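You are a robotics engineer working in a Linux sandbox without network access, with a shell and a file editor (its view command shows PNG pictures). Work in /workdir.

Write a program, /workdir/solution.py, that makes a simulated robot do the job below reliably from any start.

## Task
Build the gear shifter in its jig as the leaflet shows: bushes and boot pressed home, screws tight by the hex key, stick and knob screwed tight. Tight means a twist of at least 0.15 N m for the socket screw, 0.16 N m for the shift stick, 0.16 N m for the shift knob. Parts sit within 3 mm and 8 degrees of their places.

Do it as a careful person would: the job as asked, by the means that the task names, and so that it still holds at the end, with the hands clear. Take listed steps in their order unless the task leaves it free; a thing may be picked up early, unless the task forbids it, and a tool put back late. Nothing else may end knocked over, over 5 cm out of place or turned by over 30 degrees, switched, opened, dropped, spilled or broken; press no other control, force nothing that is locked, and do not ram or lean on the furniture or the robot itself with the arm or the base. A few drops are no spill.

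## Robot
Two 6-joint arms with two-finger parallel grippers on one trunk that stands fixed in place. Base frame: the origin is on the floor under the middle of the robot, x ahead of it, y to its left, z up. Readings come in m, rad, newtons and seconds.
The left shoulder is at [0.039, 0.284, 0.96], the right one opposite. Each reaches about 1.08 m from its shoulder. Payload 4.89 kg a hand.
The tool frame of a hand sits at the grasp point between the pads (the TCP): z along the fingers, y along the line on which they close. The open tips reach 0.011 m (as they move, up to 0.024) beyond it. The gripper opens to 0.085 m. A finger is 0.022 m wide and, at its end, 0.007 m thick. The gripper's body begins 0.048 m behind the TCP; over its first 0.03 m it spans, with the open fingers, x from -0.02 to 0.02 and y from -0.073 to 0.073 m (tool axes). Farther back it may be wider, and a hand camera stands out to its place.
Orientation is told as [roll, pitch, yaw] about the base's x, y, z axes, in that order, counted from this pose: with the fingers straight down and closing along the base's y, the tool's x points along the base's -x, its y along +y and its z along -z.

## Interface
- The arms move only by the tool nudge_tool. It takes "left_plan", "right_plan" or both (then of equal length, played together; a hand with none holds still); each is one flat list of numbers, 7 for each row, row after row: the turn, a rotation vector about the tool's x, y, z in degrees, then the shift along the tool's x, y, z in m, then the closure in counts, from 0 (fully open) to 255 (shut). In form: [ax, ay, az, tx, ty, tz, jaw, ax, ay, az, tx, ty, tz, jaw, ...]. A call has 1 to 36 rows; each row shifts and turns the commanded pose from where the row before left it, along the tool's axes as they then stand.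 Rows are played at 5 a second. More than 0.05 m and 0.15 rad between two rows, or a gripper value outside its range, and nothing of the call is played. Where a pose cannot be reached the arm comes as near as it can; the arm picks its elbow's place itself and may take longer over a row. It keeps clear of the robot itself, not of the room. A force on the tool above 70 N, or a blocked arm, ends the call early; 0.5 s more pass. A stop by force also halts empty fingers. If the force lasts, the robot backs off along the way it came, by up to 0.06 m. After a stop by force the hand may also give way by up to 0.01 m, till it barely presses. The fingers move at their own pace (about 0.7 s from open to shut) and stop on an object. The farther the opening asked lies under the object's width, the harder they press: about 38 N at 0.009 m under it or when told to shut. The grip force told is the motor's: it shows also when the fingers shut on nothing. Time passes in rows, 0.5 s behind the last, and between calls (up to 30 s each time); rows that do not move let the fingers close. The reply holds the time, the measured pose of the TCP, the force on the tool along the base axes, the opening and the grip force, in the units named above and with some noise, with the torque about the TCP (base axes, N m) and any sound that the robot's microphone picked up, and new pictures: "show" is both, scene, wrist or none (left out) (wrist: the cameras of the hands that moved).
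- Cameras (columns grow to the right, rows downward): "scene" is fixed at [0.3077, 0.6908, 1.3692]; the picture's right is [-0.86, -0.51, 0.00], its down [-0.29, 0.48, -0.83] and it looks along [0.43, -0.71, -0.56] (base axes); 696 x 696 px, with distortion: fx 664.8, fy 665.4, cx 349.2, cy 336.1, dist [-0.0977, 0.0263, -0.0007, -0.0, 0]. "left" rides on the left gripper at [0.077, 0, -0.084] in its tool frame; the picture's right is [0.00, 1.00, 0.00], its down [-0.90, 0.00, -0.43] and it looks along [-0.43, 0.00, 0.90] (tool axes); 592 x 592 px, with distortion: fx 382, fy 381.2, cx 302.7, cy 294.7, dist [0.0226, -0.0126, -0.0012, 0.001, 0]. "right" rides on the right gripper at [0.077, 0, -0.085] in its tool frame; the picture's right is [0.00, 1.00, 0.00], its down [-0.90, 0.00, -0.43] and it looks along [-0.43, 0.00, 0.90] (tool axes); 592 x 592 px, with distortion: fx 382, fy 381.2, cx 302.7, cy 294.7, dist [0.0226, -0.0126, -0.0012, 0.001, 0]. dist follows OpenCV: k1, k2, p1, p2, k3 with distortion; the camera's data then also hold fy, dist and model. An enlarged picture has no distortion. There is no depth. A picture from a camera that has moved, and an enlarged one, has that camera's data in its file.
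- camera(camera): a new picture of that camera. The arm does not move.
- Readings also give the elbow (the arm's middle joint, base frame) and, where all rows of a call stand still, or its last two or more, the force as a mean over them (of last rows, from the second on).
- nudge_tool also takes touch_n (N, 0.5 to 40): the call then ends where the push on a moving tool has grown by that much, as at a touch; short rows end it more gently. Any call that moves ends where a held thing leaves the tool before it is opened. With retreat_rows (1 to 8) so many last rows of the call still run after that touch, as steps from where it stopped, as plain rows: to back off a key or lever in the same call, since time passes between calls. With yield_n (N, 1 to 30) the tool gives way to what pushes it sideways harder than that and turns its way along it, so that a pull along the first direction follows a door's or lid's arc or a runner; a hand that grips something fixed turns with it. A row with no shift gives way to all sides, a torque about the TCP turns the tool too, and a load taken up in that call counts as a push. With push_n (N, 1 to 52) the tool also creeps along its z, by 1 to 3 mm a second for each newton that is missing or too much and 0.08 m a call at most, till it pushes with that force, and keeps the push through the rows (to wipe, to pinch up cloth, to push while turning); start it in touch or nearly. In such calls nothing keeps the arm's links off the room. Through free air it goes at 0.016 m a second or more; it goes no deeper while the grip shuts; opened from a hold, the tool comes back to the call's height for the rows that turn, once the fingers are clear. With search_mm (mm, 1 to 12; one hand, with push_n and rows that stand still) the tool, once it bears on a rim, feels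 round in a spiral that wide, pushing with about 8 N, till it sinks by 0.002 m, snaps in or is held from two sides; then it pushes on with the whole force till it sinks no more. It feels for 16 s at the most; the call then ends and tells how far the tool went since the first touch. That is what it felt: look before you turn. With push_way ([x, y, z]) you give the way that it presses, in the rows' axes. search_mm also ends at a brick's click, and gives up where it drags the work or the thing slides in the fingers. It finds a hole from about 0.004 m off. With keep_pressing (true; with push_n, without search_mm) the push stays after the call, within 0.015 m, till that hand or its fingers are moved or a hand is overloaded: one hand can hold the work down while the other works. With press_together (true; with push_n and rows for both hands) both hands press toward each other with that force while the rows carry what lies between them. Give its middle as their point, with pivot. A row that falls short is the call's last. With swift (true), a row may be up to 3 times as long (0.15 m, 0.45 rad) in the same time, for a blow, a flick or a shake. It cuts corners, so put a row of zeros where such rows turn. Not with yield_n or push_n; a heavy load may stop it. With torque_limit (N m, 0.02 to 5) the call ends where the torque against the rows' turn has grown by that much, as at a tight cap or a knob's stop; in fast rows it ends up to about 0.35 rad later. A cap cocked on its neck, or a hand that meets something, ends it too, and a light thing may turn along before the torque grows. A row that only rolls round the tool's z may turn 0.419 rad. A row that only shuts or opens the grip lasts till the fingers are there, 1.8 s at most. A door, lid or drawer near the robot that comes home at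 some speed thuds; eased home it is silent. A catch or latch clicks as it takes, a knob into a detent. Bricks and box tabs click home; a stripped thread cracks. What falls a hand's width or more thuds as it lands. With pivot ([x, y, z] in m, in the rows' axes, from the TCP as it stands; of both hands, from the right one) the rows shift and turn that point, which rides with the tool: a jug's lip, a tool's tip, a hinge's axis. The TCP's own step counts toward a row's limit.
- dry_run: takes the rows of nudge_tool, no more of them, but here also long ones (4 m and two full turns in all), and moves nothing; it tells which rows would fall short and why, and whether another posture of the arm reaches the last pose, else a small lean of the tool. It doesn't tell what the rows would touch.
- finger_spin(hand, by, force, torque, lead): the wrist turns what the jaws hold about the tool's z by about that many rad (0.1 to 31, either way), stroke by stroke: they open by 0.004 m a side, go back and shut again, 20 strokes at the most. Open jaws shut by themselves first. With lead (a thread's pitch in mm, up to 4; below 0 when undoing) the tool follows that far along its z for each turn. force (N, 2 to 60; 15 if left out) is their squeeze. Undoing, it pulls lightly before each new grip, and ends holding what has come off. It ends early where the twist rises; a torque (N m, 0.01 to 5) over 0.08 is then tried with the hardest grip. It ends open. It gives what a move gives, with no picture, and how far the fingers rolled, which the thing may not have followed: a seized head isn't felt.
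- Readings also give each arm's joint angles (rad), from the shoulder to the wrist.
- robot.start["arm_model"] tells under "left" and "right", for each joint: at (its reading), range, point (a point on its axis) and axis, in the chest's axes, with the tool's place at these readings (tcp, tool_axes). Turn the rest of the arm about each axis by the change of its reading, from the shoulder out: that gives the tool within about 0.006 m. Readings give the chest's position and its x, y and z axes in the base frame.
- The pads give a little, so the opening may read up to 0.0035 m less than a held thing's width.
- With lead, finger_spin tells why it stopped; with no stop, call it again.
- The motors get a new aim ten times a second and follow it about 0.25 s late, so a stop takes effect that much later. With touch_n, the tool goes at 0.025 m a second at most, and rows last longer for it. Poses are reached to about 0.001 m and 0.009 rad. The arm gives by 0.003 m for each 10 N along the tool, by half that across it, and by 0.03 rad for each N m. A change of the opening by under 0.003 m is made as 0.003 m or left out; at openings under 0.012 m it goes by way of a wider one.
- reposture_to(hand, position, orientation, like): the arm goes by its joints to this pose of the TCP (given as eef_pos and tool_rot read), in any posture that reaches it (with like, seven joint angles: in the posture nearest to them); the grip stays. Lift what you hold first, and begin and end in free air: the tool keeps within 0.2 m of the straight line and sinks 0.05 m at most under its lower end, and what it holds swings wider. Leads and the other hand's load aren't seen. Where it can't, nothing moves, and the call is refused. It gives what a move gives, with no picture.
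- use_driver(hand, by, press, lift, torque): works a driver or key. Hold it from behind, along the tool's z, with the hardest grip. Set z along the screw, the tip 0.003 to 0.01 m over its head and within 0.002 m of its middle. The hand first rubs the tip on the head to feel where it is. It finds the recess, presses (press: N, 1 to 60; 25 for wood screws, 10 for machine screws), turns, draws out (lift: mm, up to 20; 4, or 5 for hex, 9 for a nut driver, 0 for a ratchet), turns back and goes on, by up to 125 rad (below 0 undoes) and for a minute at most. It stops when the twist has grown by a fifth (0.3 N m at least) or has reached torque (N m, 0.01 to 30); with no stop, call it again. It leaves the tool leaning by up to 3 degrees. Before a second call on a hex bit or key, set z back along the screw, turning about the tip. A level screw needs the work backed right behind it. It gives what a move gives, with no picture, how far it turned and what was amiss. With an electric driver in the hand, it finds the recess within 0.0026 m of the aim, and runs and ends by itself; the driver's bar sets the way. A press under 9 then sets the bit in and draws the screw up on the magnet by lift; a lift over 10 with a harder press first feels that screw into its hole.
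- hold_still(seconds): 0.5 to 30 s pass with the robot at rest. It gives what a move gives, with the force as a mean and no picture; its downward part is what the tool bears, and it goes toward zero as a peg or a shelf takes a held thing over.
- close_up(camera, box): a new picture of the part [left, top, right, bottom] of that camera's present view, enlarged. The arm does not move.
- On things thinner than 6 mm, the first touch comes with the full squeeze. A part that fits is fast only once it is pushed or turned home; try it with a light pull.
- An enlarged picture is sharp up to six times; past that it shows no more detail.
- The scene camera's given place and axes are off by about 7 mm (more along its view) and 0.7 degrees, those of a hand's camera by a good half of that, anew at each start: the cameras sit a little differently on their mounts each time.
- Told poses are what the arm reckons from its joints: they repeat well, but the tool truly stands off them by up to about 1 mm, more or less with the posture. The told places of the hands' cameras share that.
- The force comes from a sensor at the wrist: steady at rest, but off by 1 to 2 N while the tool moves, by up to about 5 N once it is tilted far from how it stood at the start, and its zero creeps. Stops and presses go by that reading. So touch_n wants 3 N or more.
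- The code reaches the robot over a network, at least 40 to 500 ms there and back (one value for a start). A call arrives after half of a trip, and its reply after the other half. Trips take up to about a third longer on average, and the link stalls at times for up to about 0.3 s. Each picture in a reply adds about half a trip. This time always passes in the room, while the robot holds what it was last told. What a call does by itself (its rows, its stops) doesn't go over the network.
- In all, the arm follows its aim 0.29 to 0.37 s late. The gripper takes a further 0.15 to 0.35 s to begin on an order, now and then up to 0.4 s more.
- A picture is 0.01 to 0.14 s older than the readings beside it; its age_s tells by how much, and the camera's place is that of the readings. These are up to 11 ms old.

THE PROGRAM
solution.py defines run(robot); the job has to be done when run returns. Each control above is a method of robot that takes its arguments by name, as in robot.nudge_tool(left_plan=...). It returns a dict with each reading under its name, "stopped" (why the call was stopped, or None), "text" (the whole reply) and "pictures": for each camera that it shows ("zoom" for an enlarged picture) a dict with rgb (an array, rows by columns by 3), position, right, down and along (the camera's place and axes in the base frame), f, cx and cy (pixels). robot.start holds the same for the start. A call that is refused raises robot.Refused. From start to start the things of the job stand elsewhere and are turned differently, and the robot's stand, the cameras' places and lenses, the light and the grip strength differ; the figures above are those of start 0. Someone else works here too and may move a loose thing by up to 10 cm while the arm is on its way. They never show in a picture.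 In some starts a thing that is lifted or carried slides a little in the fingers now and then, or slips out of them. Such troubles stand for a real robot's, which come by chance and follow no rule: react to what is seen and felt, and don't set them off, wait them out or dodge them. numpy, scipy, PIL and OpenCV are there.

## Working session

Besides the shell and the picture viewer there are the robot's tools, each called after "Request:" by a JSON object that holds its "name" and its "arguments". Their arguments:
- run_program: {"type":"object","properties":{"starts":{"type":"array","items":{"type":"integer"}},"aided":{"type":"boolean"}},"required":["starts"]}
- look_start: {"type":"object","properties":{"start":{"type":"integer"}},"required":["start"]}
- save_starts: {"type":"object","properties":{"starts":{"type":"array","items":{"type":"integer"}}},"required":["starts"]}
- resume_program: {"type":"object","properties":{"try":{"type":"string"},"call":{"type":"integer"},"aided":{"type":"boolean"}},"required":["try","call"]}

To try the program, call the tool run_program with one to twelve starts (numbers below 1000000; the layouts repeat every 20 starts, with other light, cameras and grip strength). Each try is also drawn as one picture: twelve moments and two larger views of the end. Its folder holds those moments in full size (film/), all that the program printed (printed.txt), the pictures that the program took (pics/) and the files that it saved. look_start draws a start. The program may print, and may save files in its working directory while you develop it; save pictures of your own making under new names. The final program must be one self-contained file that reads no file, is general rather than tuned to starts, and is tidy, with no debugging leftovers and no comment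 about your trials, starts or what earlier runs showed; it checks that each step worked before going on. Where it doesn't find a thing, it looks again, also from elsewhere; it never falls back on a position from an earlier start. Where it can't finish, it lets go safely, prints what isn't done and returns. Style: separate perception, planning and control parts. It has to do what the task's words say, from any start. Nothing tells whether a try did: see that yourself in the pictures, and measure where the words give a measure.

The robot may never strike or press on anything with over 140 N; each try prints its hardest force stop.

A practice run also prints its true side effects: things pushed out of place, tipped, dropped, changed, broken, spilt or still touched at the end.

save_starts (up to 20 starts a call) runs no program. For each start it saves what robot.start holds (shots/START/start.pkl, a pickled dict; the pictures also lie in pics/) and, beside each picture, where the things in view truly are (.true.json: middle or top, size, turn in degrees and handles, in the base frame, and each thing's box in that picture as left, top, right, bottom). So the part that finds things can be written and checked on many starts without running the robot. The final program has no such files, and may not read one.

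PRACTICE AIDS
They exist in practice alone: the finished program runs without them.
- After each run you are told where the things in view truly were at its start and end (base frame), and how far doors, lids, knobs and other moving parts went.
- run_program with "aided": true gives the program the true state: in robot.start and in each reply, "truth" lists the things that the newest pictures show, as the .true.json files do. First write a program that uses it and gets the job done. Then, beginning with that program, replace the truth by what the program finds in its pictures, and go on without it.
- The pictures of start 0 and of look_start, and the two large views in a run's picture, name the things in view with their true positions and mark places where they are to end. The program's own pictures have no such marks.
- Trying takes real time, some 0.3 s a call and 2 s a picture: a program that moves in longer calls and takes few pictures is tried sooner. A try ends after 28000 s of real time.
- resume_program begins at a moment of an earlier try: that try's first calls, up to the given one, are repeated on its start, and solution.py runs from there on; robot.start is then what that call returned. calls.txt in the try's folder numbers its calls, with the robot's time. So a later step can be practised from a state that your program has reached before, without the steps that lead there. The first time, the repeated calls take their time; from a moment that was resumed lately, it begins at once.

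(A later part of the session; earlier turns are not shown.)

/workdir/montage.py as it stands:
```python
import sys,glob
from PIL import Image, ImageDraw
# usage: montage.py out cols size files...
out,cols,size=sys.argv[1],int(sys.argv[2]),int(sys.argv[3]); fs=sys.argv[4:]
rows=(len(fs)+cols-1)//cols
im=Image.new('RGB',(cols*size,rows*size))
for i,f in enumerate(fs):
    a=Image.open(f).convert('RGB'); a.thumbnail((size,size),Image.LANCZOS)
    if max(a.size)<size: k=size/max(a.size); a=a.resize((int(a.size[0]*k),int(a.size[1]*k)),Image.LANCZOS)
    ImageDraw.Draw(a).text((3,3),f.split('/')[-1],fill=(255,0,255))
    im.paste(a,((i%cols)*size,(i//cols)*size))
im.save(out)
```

```bash
cd /workdir; cat dev.py; cat t42.py; ls runs | tail -30; ls runs/020_start33 | head -50; ls runs/020_start33/pics | tail -12
```

```text
"""dev harness: logs calls and fits"""
import resource, sys, time, pickle, os, traceback
import numpy as np, cv2
from PIL import Image
import core as C
from dv import draw, fmt
np.set_printoptions(precision=2,suppress=True,linewidth=200)
CAP=[3400]
class Cap(Exception): pass
class Rec:
    def __init__(s,robot,n0=0): s.r=robot; s.start=robot.start; s.Refused=robot.Refused; s.n=n0; s.t=0; s.truth=None; s.last=None
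    def __getattr__(s,name):
        def f(**kw):
            if s.t>CAP[0]: raise Cap()
            r=getattr(s.r,name)(**kw); s.n+=1; s.last=r
            s.t=r.get('time_s',s.t)
            if r.get('truth'): s.truth=r['truth']
            side='left' if ('left_plan' in kw or kw.get('hand')=='left') else 'right'
            if name in('camera','close_up'): print('  #%d %s %s'%(s.n,name,kw.get('camera')))
            else:
                plan=kw.get(side+'_plan'); o={k:v for k,v in kw.items() if not k.endswith('_plan')}
                d=''
                if plan is not None:
                    p=np.reshape(plan,(-1,7)); d='%dr j%d'%(len(p),p[-1,6])
                txt=r.get('text','')
                extra=' | '.join(l for l in txt.split('\n') if not any(l.startswith(k) for k in('left_','right_','time_s','chest','left joints','right joints')) and l.strip())
                print('  #%d t%.1f %s %s %s -> %s %s F%s T%s o%.1f g%.0f %s'%(s.n,s.t,side[0].upper(),d or name,o or '',(np.array(r[side+'_eef_pos'])*1000).round(1),np.degrees(r[side+'_tool_rot']).round(1),np.round(r[side+'_contact_force'],1),np.round(r[side+'_wrist_torque'],2),r[side+'_opening']*1000,r[side+'_grip_force'],extra[:400]))
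            return r
        return f
REC=[None]
def start(robot,overlays=True,n0=0):
    sys.stdout=open('log.txt','w',buffering=1)
    r=Rec(robot,n0); REC[0]=r
    orig=C.refine
    def refine(views,thing,*a,**k):
        before=thing.pose
        s=orig(views,thing,*a,**k)
        print('    fit %s %.2f %s moved %s'%(thing.kind,s,fmt(thing.pose),((C.apply(thing.pose,thing.shape.middle)-C.apply(before,thing.shape.middle))*1000).round(2)))
        if overlays:
            os.makedirs('ov',exist_ok=True)
            others=k.get('others',a[1] if len(a)>1 else ())
            v=views[-1]
            if not hasattr(v,'img'): v.img=v.rgb.copy(); v.n=r.n; v.k=len(os.listdir('ov'))
            draw(v,[thing],others,img=v.img,col=(255,0,255) if thing.kind=='jig' else (0,255,0))
            Image.fromarray(v.img).save('ov/%04d_%03d.jpg'%(v.n,v.k),quality=92)
        return s
    C.refine=refine
    for name in ('plan_transfer','plan_key_grasp'):
        def wrapped(thing,*a,_f=getattr(C,name),**k):
            p=_f(thing,*a,**k)
            print('    plan',thing.kind,p and '%s %.1f w%.0f gap%.1f %s'%(p.side,p.cost,p.grip.width,p.gap,np.degrees(C.tool_angles(p.pick)).round()))
            return p
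        setattr(C,name,wrapped)
    def spy(owner,name,tell):
        f=getattr(owner,name)
        def g(*a,**k):
            out=f(*a,**k); print('  >',name,tell(out,*a,**k)); return out
        setattr(owner,name,g)
    spy(C,'fit_height',lambda o,v,t,*a:'%s %.1f score %.2f'%(t.kind,o[0]*1000,o[1]))
    spy(C,'fit_resting',lambda o,v,t,*a:'%s %.2f mid %s tilt %.0f'%(t.kind,o,(t.middle*1000).round(1),C.tilt_of(t.pose)/C.DEG))
    spy(C,'detect',lambda o,v,k,kn,fallen=False:'%s %s %s'%(k,fallen,['%.2f %s %.0f'%(s,(t.middle*1000).round(),C.tilt_of(t.pose)/C.DEG) for s,t in o[:4]]))
    spy(C.Builder,'dip_key',lambda o,s,arm,t,y,aside,d:'%s depth %.1f lean %.1f tips at %.1f'%('gauge' if aside else 'set',o*1000,np.degrees(C.tool_angles(arm.pose)[1]),1000*C.apply(C.inverse(arm.hold),arm.grip.skin(0))[:,2].min()))
    spy(C.Builder,'lower',lambda o,s,arm,g:'%s %.1f'%(arm.load.kind,o*1000))
    spy(C.Builder,'work_in',lambda o,s,arm,g:'%s %.1f'%(arm.load.kind,o*1000))
    spy(C.Builder,'press',lambda o,s,t,f:'%s %.1f snaps %d'%(t.kind,o*1000,s.snaps()))
    spy(C.Thread,'run_down',lambda o,s,t,seat,a:'%s turned %.0f left %.1f'%(t.kind,a/C.DEG,s.left(t,seat)*1000))
    spy(C.Arm,'wind',lambda o,s,*a:'turned %.0f twist %.2f zero %s'%(o[0]/C.DEG,o[1],s.zero.at(s.told[:3,2]).round(2)))
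    spy(C,'plan_twirl',lambda o,*a:o and '%s c%.1f gap%.1f %.0f %s'%(o.side,o.cost,o.gap,o.stroke.angle/C.DEG,np.degrees(C.tool_angles(o.stroke.start)).round()))
    persist=C.Builder.persist
    def logged(job,task):
        def once():
            try: return task()
            except C.Trouble:
                print(''.join(traceback.format_exc().splitlines(True)[-7:])); raise
        persist(job,once)
        save(job,'s%02d'%(25-len(job.undone)),what=job.undone[0])
    C.Builder.persist=logged
    return r
def save(job,name,**extra):
    robot=job.arms['left'].robot
    for a in job.arms.values(): a.robot=None
    pickle.dump((job,robot.n,extra),open(name+'.pkl','wb'))
    for a in job.arms.values(): a.robot=robot
    print('== saved',name,extra,'at call',robot.n,'t %.0f cpu %.0f rss %d clock %s'%(robot.t,time.process_time(),resource.getrusage(0).ru_maxrss//1024,time.strftime('%H:%M')))
def load(path,robot):
    job,n,extra=pickle.load(open(path,'rb'))
    robot.n=n
    for a in job.arms.values():
        a.__dict__.setdefault('zero',C.Zero()); a.__dict__.setdefault('snaps',0)
        if not hasattr(a,'optics'): a.optics=C.Optics(); a.optics.correction=a.correction
        a.robot=robot; a.note(robot.start)
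        if a.grip: a.grip=C.Grip(*a.grip)
    for t in job.bench.obstacles(): t.shape=C.SHAPES[t.kind]
    job.__dict__.setdefault('undone',['x']); job.bench.__dict__.setdefault('missing',[]); job.eyes.__dict__.setdefault('overviews',1)
    return job
# offline Monte Carlo of recovery planning for fallen things
from t12 import *
import collections
def built(s,kind):
    b=layout(s)
    for st in STEPS:
        if st.kind==kind or (kind=='key' and st.kind=='boot'): break
        th=b.spare(st.kind); th.pose=b.jig.pose@st.seat; b.enter(th,b.jig)
    if kind=='key': return b,KEY_RETURN,b.holder
    return b,st,b.jig
def surface(shape):
    pts=[]
    for so in shape.solids:
        c=so.corners; w=np.random.default_rng(0).dirichlet(np.ones(2),300); i=np.random.default_rng(1).integers(0,len(c),(300,2))
        pts+= [c,(c[i]*w[...,None]).sum(1)]
    return np.vstack(pts)
def fall(b,th,rng,rest=None):
    o=th.middle; b.enter(th); rel=Relief(b.obstacles(th),(0.8,0),0.6,1.25*MM); pts=surface(th.shape)
    while True:
        R=th.shape.rests[rest if rest is not None else rng.integers(1,len(th.shape.rests))] if len(th.shape.rests)>1 else th.shape.rests[0]
        spin=rng.uniform(0,2*np.pi) if th.kind not in('key','collar') else 0
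        p=o+(b.jig.pose[:3,3]-o)*rng.uniform(0,1)+rng.normal(0,0.04,3)
        if not 0.66<p[0]<1.04: continue
        P=upright((p[0],p[1],0),rng.uniform(0,2*np.pi))@R@upright((0,0,0),spin)
        if th.kind=='lever': P=upright((p[0],p[1],0),rng.uniform(0,2*np.pi))@R@upright((0,0,0),rng.integers(0,4)*np.pi/2)
        g=rel.gaps(apply(P,pts),rel.cell); z=-g.min(); P=shifted(P,z*UP); q=apply(P,pts)
        low=q[q[:,2]<q[:,2].min()+0.6*MM]
        if (np.abs(rel.gaps(low,rel.cell))<1.5*MM).mean()>0.9: break
    rolled=False
    if th.kind in('pin','screw','stick','lever') and rng.random()<0.5:
        way=unit(np.cross(P[:3,2],UP))*rng.choice([-1,1])
        for k in range(60):
            Q=shifted(P,way*MM); q=apply(Q,pts); low=q[q[:,2]<q[:,2].min()+0.6*MM]
            if rel.gaps(q,rel.cell).min()<-0.5*MM or not 0.66<Q[0,3]<1.04: rolled=True; break
            if (np.abs(rel.gaps(low,rel.cell))<1.5*MM).mean()<0.9: break
            P=Q
    th.pose=P; return rolled
class Dry(Builder):
    def __init__(s,b): s.bench=b; s.log=[]
    def relay(s,thing,goals):
        p=plan_transfer(thing,goals,RELAY_RISE,s.bench.obstacles(thing)); hold=inverse(p.pick)@thing.pose
        c=Relief(s.bench.obstacles(thing),goals[0][:3,3]).costs(p.side,goals@inverse(hold),p.grip.skin(3.5),RELAY_RISE)
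        thing.pose=goals[c.argmin()]; s.log.append('%s>%.0f'%(thing.kind[:2],tilt_of(thing.pose)/DEG))
if __name__=='__main__':
    n=int(sys.argv[1])
    for kind in sys.argv[2:]:
        kind,_,rest=kind.partition(':'); rng=np.random.default_rng(5); res=collections.Counter(); t0=time.time(); fails=[]
        for i in range(n):
            s=int(rng.integers(0,20)); b,st,car=built(s,kind); th=b.spare(kind); rolled=fall(b,th,rng,int(rest) if rest else None); P=th.pose
            job=Dry(b)
            try: job.make_room(th,job.planner_for(th,st,car)); r='ok '+' '.join(job.log)
            except Trouble: r='FAIL '+' '.join(job.log); fails.append('L%d %s z%.0f yaw%.0f %s'%(s,(apply(P,th.shape.middle)[:2]*1000).round(),apply(P,th.shape.corners)[:,2].min()*1000,np.degrees(np.arctan2(P[1,2],P[0,2])),'wall'*rolled))
            res[r]+=1
        print(kind,rest,'%.1fs each'%((time.time()-t0)/n),dict(res)); print('   ',' | '.join(fails[:8]),flush=True)
008_start1
009_start1
010_start0
010_start2
010_start7
010_start8
011_start7
012_start7
013_start7
014_start13
014_start18
014_start3
014_start7
015_start7
016_start7
017_start7
018_start7
019_start7
020_start21
020_start22
020_start23
020_start24
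020_start26
020_start30
020_start32
020_start33
020_start34
020_start35
020_start38
021_start7
calls.txt
film
film.png
log.txt
ov
pics
printed.txt
s01.pkl
s02.pkl
s03.pkl
s04.pkl
s05.pkl
s06.pkl
s07.pkl
s08.pkl
s09.pkl
s10.pkl
s11.pkl
s12.pkl
s13.pkl
s14.pkl
s15.pkl
s16.pkl
s17.pkl
s18.pkl
s19.pkl
s20.pkl
solution.py
974_zoom.json
974_zoom.png
977_right.json
977_right.png
979_right.json
979_right.png
981_zoom.json
981_zoom.png
983_zoom.json
983_zoom.png
986_zoom.json
986_zoom.png
```

```bash
cd /workdir; grep -n "knob" runs/020_start33/log.txt | cut -c1-170 | head -40; ls runs/020_start33/pics | tail -50 | grep png | tr '\n' ' '; grep -n -i "knob" -A12 shots/0/pics/*scene.true.json | head -40
```

```text
1422:    plan knob right 1.1 w48 gap6.0 [ -0. -18. -74.]
1423:    plan knob right 1.1 w48 gap6.0 [ -0. -18. -74.]
1428:    fit knob 0.79 (939.6 -339.4 774.2 | -0.1 0.1 -83.1) moved [-0.1  -0.06  0.08]
1429:    plan knob right 1.1 w48 gap6.0 [ -0. -18. -73.]
1437:    fit knob 0.60 (828.2 10.1 941.3 | 0.3 0.0 9.8) moved [ 0.41  0.33 -0.3 ]
1438:    fit knob 0.64 (831.8 11.4 941.6 | 2.0 -9.7 9.6) moved [-0.78 -0.41  0.49]
1442:  > lower knob 1.5
1445:  > work_in knob 1.1
1450:  > fit_height knob 0.0 score 0.15
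1457:core.Lost: the knob is not seen in its seat
1459:fitting the knob: the knob is not seen in its seat
1468:  > fit_height knob 0.0 score 0.51
1472:  > fit_height knob 0.0 score 0.25
1482:  > run_down knob turned 151 left 8.4
1487:  > run_down knob turned 150 left 7.7
1492:  > run_down knob turned 150 left 7.1
1497:  > run_down knob turned 150 left 6.5
1502:  > run_down knob turned 150 left 5.9
1507:  > run_down knob turned 150 left 5.2
1512:  > run_down knob turned 150 left 4.6
1517:  > run_down knob turned 150 left 4.0
1522:  > run_down knob turned 150 left 3.4
1527:  > run_down knob turned 150 left 2.7
1532:  > run_down knob turned 150 left 2.1
1537:  > run_down knob turned 150 left 1.5
1542:  > run_down knob turned 150 left 0.9
1557:  > run_down knob turned 114 left 0.4
1559:== saved s20 {'what': 'fitting the knob'} at call 987 t 2782 cpu 112 rss 298 clock 12:11
823_zoom.png 832_zoom.png 842_zoom.png 849_zoom.png 851_zoom.png 853_zoom.png 855_zoom.png 861_zoom.png 869_zoom.png 872_left.png 874_left.png 877_zoom.png 879_zoom.png 899_zoom.png 905_zoom.png 911_zoom.png 914_zoom.png 958_zoom.png 965_zoom.png 974_zoom.png 977_right.png 979_right.png 981_zoom.png 983_zoom.png 986_zoom.png 
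```

```bash
cd /workdir; python montage.py /tmp/m.png 3 400 runs/020_start33/pics/958_zoom.png runs/020_start33/pics/965_zoom.png runs/020_start33/pics/974_zoom.png runs/020_start33/pics/977_right.png runs/020_start33/pics/981_zoom.png runs/020_start33/pics/983_zoom.png; sed -n 1424,1456p runs/020_start33/log.txt | cut -c1-200
```

```text
  #891 t2460.8 L 22r j173  -> [ 420.6  461.  1078.2] [-0.2 -0.2 -0.1] F[-0.8  1.6  0.7] T[-0.28 -0.12 -0.02] o27.6 g0 
  #892 t2466.6 R 24r j0  -> [ 938.8 -333.   864.7] [  0.2 -17.8 -73.6] F[ 0.5  0.2 -0.7] T[-0.05  0.08 -0.07] o84.8 g0 
  #893 close_up right
    fit holder 0.78 (883.7 -358.7 774.2 | -0.1 0.1 -83.1) moved [-0.08  0.62  0.66]
    fit knob 0.79 (939.6 -339.4 774.2 | -0.1 0.1 -83.1) moved [-0.1  -0.06  0.08]
    plan knob right 1.1 w48 gap6.0 [ -0. -18. -73.]
  #894 t2469.4 R 4r j77  -> [ 938.8 -334.   848.9] [  0.1 -17.8 -73.1] F[ 0.6 -0.4 -0.7] T[ 0.04  0.05 -0.05] o60.0 g0 
  #895 t2472.4 R 10r j77 {'touch_n': 8} -> [ 938.8 -333.9  805.7] [  0.1 -17.8 -73.1] F[ 0.8 -0.2 -0.7] T[ 0.    0.1  -0.05] o60.0 g0 
  #896 t2474.2 R 2r j148  -> [ 938.8 -333.9  805.9] [  0.1 -17.8 -73.1] F[ 0.4 -0.2 -0.5] T[-0.03  0.09 -0.05] o46.8 g34 
  #897 t2476.4 R 6r j148  -> [ 938.1 -333.4  841.5] [  0.1 -17.8 -73. ] F[ 0.7 -0.4 -2.4] T[-0.01  0.08 -0.07] o46.8 g35 
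  #898 t2478.1 R 3r j148  -> [ 940.1 -321.3  841.7] [  0.2 -17.8 -73.1] F[ 0.4 -0.4 -1.7] T[ 0.03  0.01 -0.05] o46.8 g35 
  #899 t2483.9 R 24r j148  -> [823.7   9.7 973.5] [  0.3 -18.   19.6] F[ 0.3  0.5 -1.1] T[-0.04  0.02 -0.03] o46.8 g35 
  #900 close_up right
    fit knob 0.60 (828.2 10.1 941.3 | 0.3 0.0 9.8) moved [ 0.41  0.33 -0.3 ]
    fit knob 0.64 (831.8 11.4 941.6 | 2.0 -9.7 9.6) moved [-0.78 -0.41  0.49]
    fit jig 0.65 (829.9 9.1 781.7 | 0.0 -0.1 -90.3) moved [ 1.27 -0.91 -0.17]
  #901 t2486.4 R 2r j148  -> [824.8   9.1 972.5] [  0.3 -18.   19.6] F[ 0.1  0.5 -1.5] T[-0.03 -0.03 -0.03] o46.8 g34 
  #902 t2488.7 R 6r j148 {'touch_n': 8} -> [824.2   8.7 962.9] [ -0.2 -18.3  19.8] F[-0.1  0.8  5.7] T[-0.07  0.08 -0.04] o46.8 g35 
  > lower knob 1.5
  #903 t2505.9 R 5r j148 {'push_n': 8.9, 'search_mm': 3, 'push_way': [0.3133979024799124, 0.0030259417332484787, 0.9496170798789467]} -> [824.2   6.5 962.7] [  0.4 -18.7  18.7] F[0.2 3.6 6.6] T[ 0.37 
  #904 t2507.6 R 3r j148 {'touch_n': 8} -> [823.4   5.6 962.4] [  0.7 -18.9  18.8] F[0.6 5.8 9. ] T[ 0.22 -0.11 -0.04] o46.8 g35 
  > work_in knob 1.1
  #905 t2512.1 R 11r j148 {'push_n': 2.9, 'torque_limit': 0.12, 'push_way': [0.3238276228667605, -0.011171925069071461, 0.946050135436127]} -> [825.   11.  962.3] [  0.9 -18.9 -61.1] F[0.5 1.5 3.2] T[
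  #906 t2514.4 R 2r j93  -> [825.1  11.2 962.3] [  0.9 -18.9 -61.2] F[ 0.5 -0.1 -1.1] T[-0.02  0.03 -0.07] o53.6 g0 
  #907 t2516.4 R 5r j93  -> [825.2   9.7 990.3] [  0.4 -19.  -61. ] F[ 0.4  0.  -1.5] T[-0.05  0.02 -0.06] o53.6 g0 
  #908 close_up right
  > fit_height knob 0.0 score 0.15
    thing = self.mount(step, catch_thread)
  File "/workdir/core.py", line 2191, in mount
    self.let_go(arm, step, jig)
    ~~~~~~~~~~~^^^^^^^^^^^^^^^^
  File "/workdir/core.py", line 2175, in let_go
    raise Lost(thing, "is not seen in its seat")
```

View /tmp/m.png

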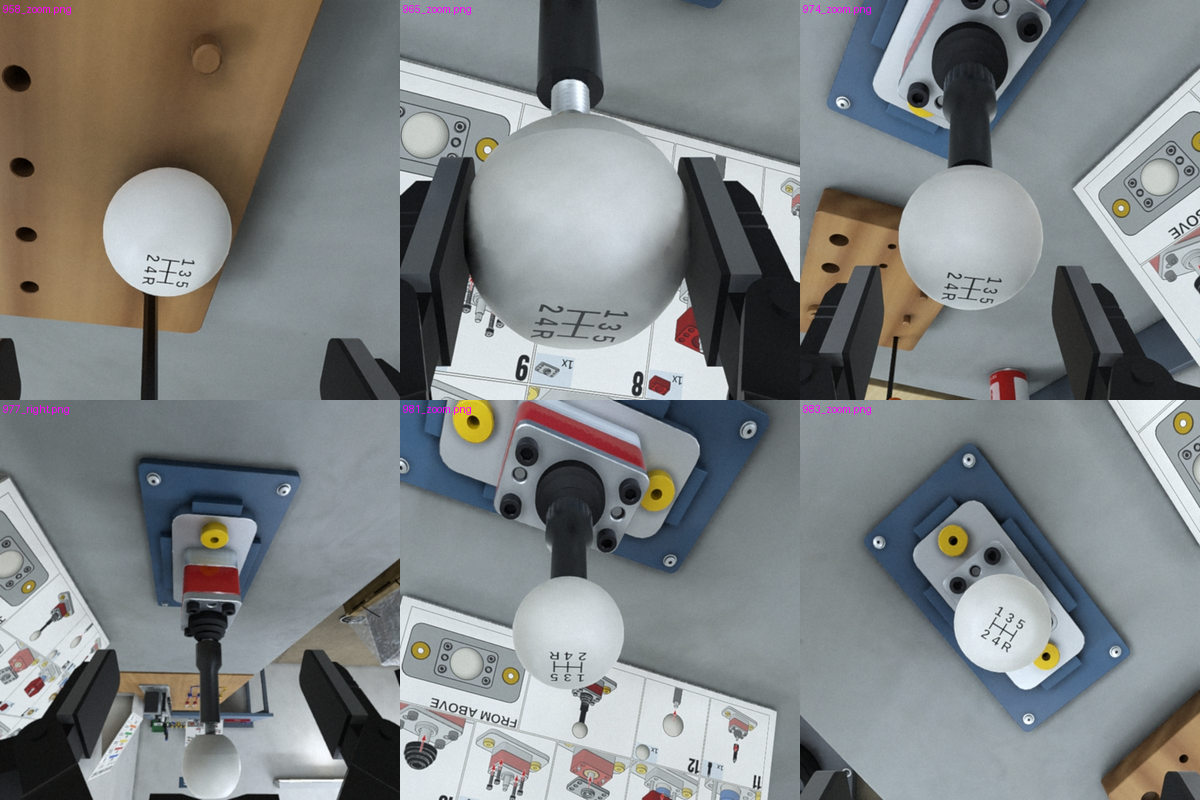

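```bash
cd /workdir; grep -n "plan boot" runs/020_start33/log.txt | head; awk 'NR>=1240 && NR<=1390' runs/020_start33/log.txt | grep -v "^    fit holder\|Traceback\|File\|\^\^\|^    [a-z]*\.\|~~~" | sed -e "s/'push_way': \[[^]]*\]//" | cut -c1-175 | sed -n 1,125p
```

```text
108:    plan boot left 1.3 w42 gap6.0 [ 0. -6.  0.]
1191:    plan boot left 1.3 w42 gap6.0 [ 0. -6.  0.]
1192:    plan boot left 1.3 w42 gap6.0 [ 0. -6.  0.]
1197:    plan boot left 4.1 w42 gap6.0 [ -0. -42.   0.]
1275:    plan boot left 1.4 w42 gap6.0 [ 0. -6.  1.]
1276:    plan boot left 1.4 w42 gap6.0 [ 0. -6.  1.]
1280:    plan boot left 4.3 w42 gap6.0 [ -0. -42.  50.]
  #774 t2104.1 L 3r j165 {'touch_n': 8} -> [830.3  18.1 847.7] [ -0.8 -45.  -89.7] F[-0.3  0.1  2.7] T[-0.13 -0.07  0.02] o40.8 g36 stopped in row 3 (left hand): the force on 
  > work_in boot 2.0
  #775 t2109.8 L 5r j165 {'push_n': 10.7, 'search_mm': 3, } -> [828.4  18.2 847.4] [  0.5 -45.  -91.9] F[1.  0.7 2.1] T[-0.14 -0.12  0.07] o40.8 g36 the left tool went since t
  #776 t2111.8 L 3r j165 {'touch_n': 8} -> [828.5  18.3 847.4] [  0.5 -45.  -91.9] F[-0.2  0.9  2.5] T[-0.09 -0.1   0.04] o40.8 g36 stopped in row 3 (left hand): the force on 
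  > work_in boot 1.7
  #777 t2114.2 L 7r j165  -> [828.4  17.5 893.1] [  0.5 -45.  -91.9] F[-1.2  1.  -0.5] T[-0.24 -0.13  0.08] o40.8 g36 
    thing = self.mount(step, (lambda arm: arm.push(32, 10)) if step.kind == "boot" else None)
    raise Trouble(f"the {step.kind} doesn't go in")
core.Trouble: the boot doesn't go in

fitting the boot: the boot doesn't go in
  #778 t2116.7 L 7r j165  -> [827.8  17.4 932.7] [  0.5 -45.  -91.9] F[-0.7  1.1  0. ] T[-0.2  -0.08  0.02] o40.8 g36 
  #779 t2122.5 L 23r j165  -> [747.1 249.4 780.8] [  0.2 -43.4  -0.2] F[0.  2.8 0.1] T[-0.31  0.06 -0.31] o40.8 g36 
  #780 close_up left
    fit boot 0.67 (754.4 249.4 755.1 | -0.1 0.1 0.0) moved [0.04 0.01 0.01]
  #781 t2124.8 L 2r j165  -> [747.  249.6 778.6] [  0.2 -43.4  -0.2] F[-0.6  2.   0.1] T[-0.21  0.01 -0.22] o40.8 g36 
  #782 t2127.2 L 7r j165 {'touch_n': 8} -> [747.  249.5 764.9] [  0.2 -43.7  -0.2] F[-0.6  2.7  4.3] T[-0.25 -0.01 -0.28] o40.8 g36 
  > lower boot -0.8
  #783 t2129.1 L 2r j111  -> [746.3 250.3 763.3] [  0.2 -43.7  -0.2] F[-0.4  2.   1.2] T[-0.27  0.07 -0.26] o48.0 g0 
  #784 t2131.1 L 5r j111  -> [746.2 250.3 792.5] [  0.2 -43.7  -0.2] F[-1.1  2.5 -0.7] T[-0.26 -0.15 -0.3 ] o47.6 g0 
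  #785 t2136.2 L 20r j0  -> [763.2 188.5 864.1] [  0.2 -36.4  97.1] F[-1.4  1.   0. ] T[-0.11 -0.12 -0.16] o85.2 g0 
  #786 close_up left
  #787 t2141.9 L 20r j0  -> [772.  248.6 878.9] [-0.1 -0.1 -2.9] F[-1.4  0.8  0.8] T[-0.15 -0.18 -0.01] o85.2 g0 
  #788 close_up left
  #789 t2148.8 L 26r j0  -> [809.8 277.6 864.5] [  -0.3  -36.  -152.6] F[-1.6  0.   1.2] T[-0.04 -0.28  0.02] o85.2 g0 
  #790 close_up left
    fit boot 0.76 (754.3 249.2 740.1 | 0.0 -0.0 0.6) moved [ 0.17 -0.05  0.07]
    fit boot 0.67 (754.3 249.3 740.1 | 0.3 -0.2 0.6) moved [0.02 0.04 0.03]
    fit boot 0.45 (755.7 249.1 751.0 | -176.6 14.5 1.2) moved [-0.11 -0.12 -0.81]
    fit boot 0.39 (755.6 249.1 751.1 | -176.4 14.0 1.2) moved [0.03 0.09 0.08]
  > fit_resting boot 0.67 mid [754.3 249.2 752.6] tilt 0
    plan boot left 1.4 w42 gap6.0 [ 0. -6.  1.]
    plan boot left 1.4 w42 gap6.0 [ 0. -6.  1.]
  #791 t2157.8 L 26r j0  -> [754.  249.4 824.5] [ 0.3 -6.3  0.6] F[-1.4  1.6  1.2] T[-0.26 -0.17 -0.05] o85.2 g0 
  #792 close_up left
    fit boot 0.73 (754.3 249.2 739.3 | 0.3 -0.2 -0.2) moved [ 0.29 -0.08 -0.79]
    plan boot left 4.3 w42 gap6.0 [ -0. -42.  50.]
  #793 t2162.2 L 12r j95  -> [750.5 243.6 793.9] [  0.2 -42.2  49.6] F[-1.7  2.2 -0.4] T[-0.18 -0.15 -0.3 ] o53.2 g0 
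  #794 t2164.7 L 7r j95 {'touch_n': 8} -> [750.4 243.7 764.2] [  0.2 -42.2  49.5] F[-1.8  1.7  0.1] T[-0.17 -0.15 -0.29] o53.2 g0 
  #795 t2167.1 L 2r j165  -> [750.3 243.6 764.9] [  0.1 -42.2  49.6] F[-1.2  2.3  0.2] T[-0.25 -0.08 -0.29] o32.8 g8 
  #796 t2168.9 L 4r j165  -> [750.4 243.5 785. ] [  0.2 -42.2  49.6] F[-1.1  1.9 -0.5] T[-0.17 -0.08 -0.26] o32.4 g9 
  #797 t2175.6 L 28r j165  -> [829.8  17.3 893.7] [  0.2 -41.7 -70.2] F[-0.8  1.5  0.2] T[-0.2  -0.06  0.  ] o32.4 g10 
  #798 close_up left
    fit boot 0.42 (831.9 10.4 868.0 | -0.7 -0.1 -119.8) moved [ 0.39 -0.05  0.06]
    fit boot 0.42 (832.7 10.5 868.0 | -0.2 0.6 -119.8) moved [ 0.23 -0.21 -0.18]
    fit jig 0.36 (831.5 11.3 782.3 | -0.0 -0.0 -91.4) moved [-0.38  1.35  0.8 ]
  #799 t2178.6 L 2r j165  -> [829.4  18.4 891.4] [  1.2 -42.1 -72.4] F[-0.9  1.2  1.3] T[-0.1  -0.05  0.02] o32.4 g11 
  #800 t2182.9 L 17r j165 {'touch_n': 8} -> [830.   18.7 852.2] [  1.1 -42.3 -72.4] F[-0.5  1.1  2. ] T[-0.18 -0.04  0.01] o41.6 g35 stopped in row 17 (left hand): the force o
  > lower boot 5.3
  #801 t2189.3 L 5r j165 {'push_n': 10.2, 'search_mm': 3, } -> [826.5  16.2 846.9] [  0.9 -42.5 -72.3] F[-0.7  1.7  2.8] T[-0.17 -0.03  0.  ] o41.6 g36 the left tool went sinc
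  #802 t2190.9 L 3r j165 {'touch_n': 8} -> [826.5  16.3 846.7] [  1.  -42.7 -72.3] F[-0.9  1.5  6.8] T[-0.25  0.02 -0.03] o41.6 g36 
  > work_in boot -0.1
  #803 t2194.0 L 10r j165 {'push_n': 32.2, } -> [826.5  16.8 845.1] [  0.6 -43.5 -72.3] F[-7.9  3.5 31. ] T[-0.54  0.37 -0.01] o41.6 g36 heard: snap
  #804 t2196.8 L 2r j108  -> [826.6  16.8 845.1] [  0.4 -43.6 -72.2] F[-1.2  1.3  0.7] T[-0.14 -0.1   0.05] o48.8 g0 
  #805 t2198.8 L 5r j108  -> [827.   15.9 858.5] [  0.8 -42.9 -72.4] F[-0.8  1.2  0.3] T[-0.19 -0.08 -0.01] o48.8 g0 
  #806 close_up left
  > fit_height boot 0.0 score 0.20
    thing = self.mount(step, (lambda arm: arm.push(32, 10)) if step.kind == "boot" else None)
    raise Lost(thing, "is not seen in its seat")
core.Lost: the boot is not seen in its seat

fitting the boot: the boot is not seen in its seat
  #807 t2202.1 L 7r j108  -> [826.6  15.2 897.7] [  1.  -42.2 -72.5] F[-1.2  1.2  0.2] T[-0.19 -0.13  0.04] o48.8 g0 
  #808 t2206.0 L 14r j0  -> [736.1  44.  939.1] [  0.5 -23.9 -19.3] F[-0.7  1.8  0.9] T[-0.24 -0.02 -0.1 ] o85.2 g0 
  #809 camera left
  #810 t2210.8 L 16r j0  -> [842.2 151.6 914.5] [  0.  -35.7 -94. ] F[-1.4  1.4  1. ] T[-0.17 -0.19  0.11] o85.2 g0 
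  #811 camera left
  #812 t2219.8 L 36r j0  -> [822.1  24.  960.9] [ -0.3  -0.1 131.2] F[-1.1  0.8  0.6] T[-0.16 -0.15 -0.02] o85.2 g0 
  #813 t2221.1 L 1r j0  -> [822.1  23.9 960.6] [ -0.3  -0.1 131.1] F[-1.4  0.9  0.5] T[-0.16 -0.18 -0.02] o85.2 g0 
  #814 close_up left
    fit jig 0.66 (828.3 9.6 782.3 | 0.1 0.0 -90.7) moved [-3.16 -1.71 -0.06]
  > fit_height boot 0.0 score 0.71
  #815 t2228.3 L 26r j0  -> [822.6  14.8 961.1] [ -0.1 -12.2 -18.9] F[-1.4  1.9  0.9] T[-0.29 -0.16 -0.06] o85.2 g0 
  #816 close_up left
    fit jig 0.62 (829.5 9.5 781.6 | 0.2 -0.0 -90.2) moved [ 1.18 -0.13 -0.68]
  > fit_height boot 0.0 score 0.68
  #817 t2231.3 L 5r j0  -> [822.9  14.7 985.3] [ -0.1 -12.1 -18.9] F[-1.5  1.4  0.2] T[-0.23 -0.2  -0.05] o85.2 g0 
  #818 t2233.5 L 2r j204  -> [822.8  14.7 985.5] [ -0.1 -12.2 -18.9] F[-1.3  1.5  0.2] T[-0.24 -0.17 -0.05] o16.8 g0 
  #819 t2236.1 L 8r j204  -> [838.1   7.9 894.8] [  0.2  -6.2 -14.9] F[-1.8  1.9  0.9] T[-0.3  -0.24 -0.04] o16.8 g0 
  #820 t2239.5 L 11r j204 {'touch_n': 8} -> [838.1   7.9 871.8] [  0.2  -6.2 -14.9] F[-1.1  1.6  2.6] T[-0.25 -0.09 -0.03] o16.8 g0 stopped in row 11 (left hand): the force on
  #821 t2242.5 L 10r j204 {'push_n': 42.9, } -> [837.9   7.4 870.9] [  0.2  -6.4 -14.8] F[-9.7  3.5 43.1] T[-0.08  0.39 -0.01] o18.4 g5 
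  #822 t2244.3 L 5r j204  -> [837.7   8.  888.1] [  0.2  -6.2 -14.9] F[-1.2  1.4  0.2] T[-0.22 -0.17 -0.04] o16.8 g0 stopped in row 5 (left hand): the held thing left the tool
  #823 t2246.0 L 3r j204  -> [837.8   8.  888.2] [  0.2  -6.2 -14.9] F[-1.4  0.9  0.1] T[-0.16 -0.2  -0.03] o16.8 g0 
  #824 t2247.6 L 3r j204  -> [837.5   7.3 900.5] [  0.2  -6.2 -14.9] F[-0.9  1.1  0.2] T[-0.19 -0.12 -0.03] o16.8 g0 
  > press boot -0.2 snaps 3
  #825 t2249.7 L 5r j204  -> [837.5   7.3 925.4] [  0.2  -6.2 -14.9] F[-1.4  1.6 -0.2] T[-0.25 -0.19 -0.04] o16.8 g0 
  #826 t2251.2 L 2r j204  -> [837.5   7.3 925.2] [  0.2  -6.2 -14.9] F[-1.4  1.5  0. ] T[-0.25 -0.19 -0.04] o16.8 g0 
  #827 t2253.4 L 6r j204  -> [838.    7.5 894.7] [  0.2  -6.2 -14.9] F[-1.3  1.3  0.7] T[-0.2  -0.18 -0.03] o16.8 g0 
  #828 t2256.7 L 11r j204 {'touch_n': 8} -> [838.3   7.2 871.6] [  0.2  -6.2 -14.9] F[-2.6  1.8  7.3] T[-0.21 -0.15 -0.05] o16.8 g0 
  #829 t2260.3 L 10r j204 {'push_n': 52.0, } -> [838.   7. 871.] [  0.2  -6.9 -14.8] F[-7.8  4.  52.7] T[ 0.08  0.39 -0.05] o17.6 g6 
  #830 t2262.1 L 5r j204  -> [838.1   6.8 886. ] [  0.2  -6.7 -14.8] F[-1.1  1.1 -0.1] T[-0.19 -0.16 -0.04] o16.0 g0 stopped in row 5 (left hand): the held thing left the tool
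  #831 t2263.8 L 3r j204  -> [838.1   6.8 886. ] [  0.2  -6.7 -14.8] F[-1.   0.9 -0.2] T[-0.17 -0.15 -0.05] o16.0 g0 
  #832 t2265.4 L 3r j204  -> [838.2   7.  901.6] [  0.2  -6.7 -14.8] F[-0.7  1.   0. ] T[-0.17 -0.11 -0.05] o16.0 g0 
  > press boot -0.1 snaps 3
== saved s18 {'what': 'fitting the boot'} at call 832 t 2265 cpu 104 rss 298 clock 11:53
    plan stick right 0.3 w18 gap6.0 [ 0. -6.  7.]
    plan stick right 0.3 w18 gap6.0 [ 0. -6.  7.]
  #833 t2271.6 L 23r j204  -> [ 419.6  459.9 1079.2] [-0.1  0.   0.1] F[-1.1  0.8  0.7] T[-0.15 -0.16 -0.02] o16.0 g0 
  #834 t2277.4 R 23r j0  -> [ 934.2 -278.4  898.4] [ 0.2 -5.8  6.6] F[-0.4  0.3 -0.3] T[-0.03 -0.07 -0.03] o85.2 g0 
  #835 close_up right
    fit stick 0.63 (935.6 -279.4 773.7 | 0.1 -0.0 -83.6) moved [-0.   -0.    0.07]
    plan stick right 0.3 w18 gap6.0 [-0. -6.  6.]
  #836 t2280.2 R 4r j165  -> [ 933.5 -277.7  886.7] [ 0.2 -5.8  6.6] F[-0.1  0.2 -0.4] T[-0.01 -0.03 -0.01] o30.4 g0 
  #837 t2283.4 R 11r j165 {'touch_n': 8} -> [ 933.7 -277.7  838.1] [ 0.2 -5.8  6.6] F[ 0.1  0.  -0.5] T[ 0.02  0.   -0.01] o30.4 g0 
  #838 t2285.4 R 2r j237  -> [ 933.6 -277.8  838.3] [ 0.2 -5.8  6.1] F[ 0.3 -0.5 -0.1] T[ 0.03 -0.02  0.  ] o18.0 g36 
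  #839 t2287.6 R 6r j237  -> [ 933.6 -277.5  874. ] [ 0.2 -5.8  6.1] F[ 0.   0.  -1.8] T[ 0.03 -0.02 -0.03] o18.0 g36 
  #840 t2292.8 R 20r j237  -> [827.5  10.  933.2] [-0.2 -5.7 29.5] F[ 0.1  0.1 -1.6] T[ 0.   -0.02 -0.01] o18.0 g35 
  #841 close_up right
    fit stick 0.59 (829.0 9.2 869.1 | 0.1 -0.5 -60.3) moved [-0.24  0.08  0.72]
    fit stick 0.59 (829.1 9.2 869.1 | 0.1 -0.5 -60.3) moved [-0.61 -0.14  0.38]
    fit jig 0.55 (829.7 8.9 782.3 | 0.0 -0.0 -90.5) moved [ 0.2  -0.56  0.76]
  #842 t2295.7 R 2r j237  -> [828.6   8.9 930.8] [ 0.3 -5.6 29.4] F[ 0.2  0.3 -1.2] T[-0.02  0.01 -0.02] o18.0 g35 
  #843 t2298.0 R 6r j237 {'touch_n': 8} -> [828.9   9.  920. ] [ 0.3 -5.6 29.4] F[-0.8 -0.1  4.5] T[-0.07  0.05 -0.03] o18.0 g35 
  > lower stick 0.3
  #844 t2301.5 R 12r j237 {'push_n': 2.4, 'torque_limit': 0.12, } -> [829.   11.3 919.9] [  0.2  -5.9 -60.4] F[ 0.9 -0.3  0.1] T[ 0.04  0.02 -0.02] o18.0 g35 
  #845 t2303.2 R 2r j177  -> [829.   11.3 918.6] [  0.2  -5.9 -60.3] F[ 0.1 -0.4 -0.4] T[ 0.06  0.01 -0.01] o26.8 g0 
  #846 t2305.2 R 5r j177  -> [829.3  11.8 948.8] [  0.2  -5.9 -60.3] F[ 0.3  0.2 -1.3] T[-0.02  0.04 -0.05] o26.8 g0 
  #847 close_up right
  > fit_height stick 0.0 score 0.65
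  #848 t2313.1 R 22r j177  -> [ 419.9 -458.8 1078.2] [ 0.3 -0.1  0.2] F[ 0.2  0.  -0.7] T[ 0.02  0.04 -0.03] o26.8 g0 
  #849 t2318.8 L 23r j171  -> [829.7  10.3 976. ] [-0.1 -0.1 69.8] F[-0.9  0.7  0.8] T[-0.13 -0.13 -0.03] o28.0 g0 
  #850 close_up left
    fit jig 0.68 (828.6 9.9 781.9 | 0.1 0.1 -90.3) moved [-1.08  1.06 -0.45]
  #851 t2322.0 L 7r j171  -> [828.6  10.2 950.4] [ 0.  -0.1 69.8] F[-0.9  1.4  1.3] T[-0.24 -0.11 -0.02] o28.0 g0 
  #852 t2324.6 L 8r j171 {'touch_n': 8} -> [829.3   9.6 920.2] [-0.1 -0.1 69.8] F[-0.9  1.5  0.9] T[-0.26 -0.13 -0.03] o28.0 g0 
```

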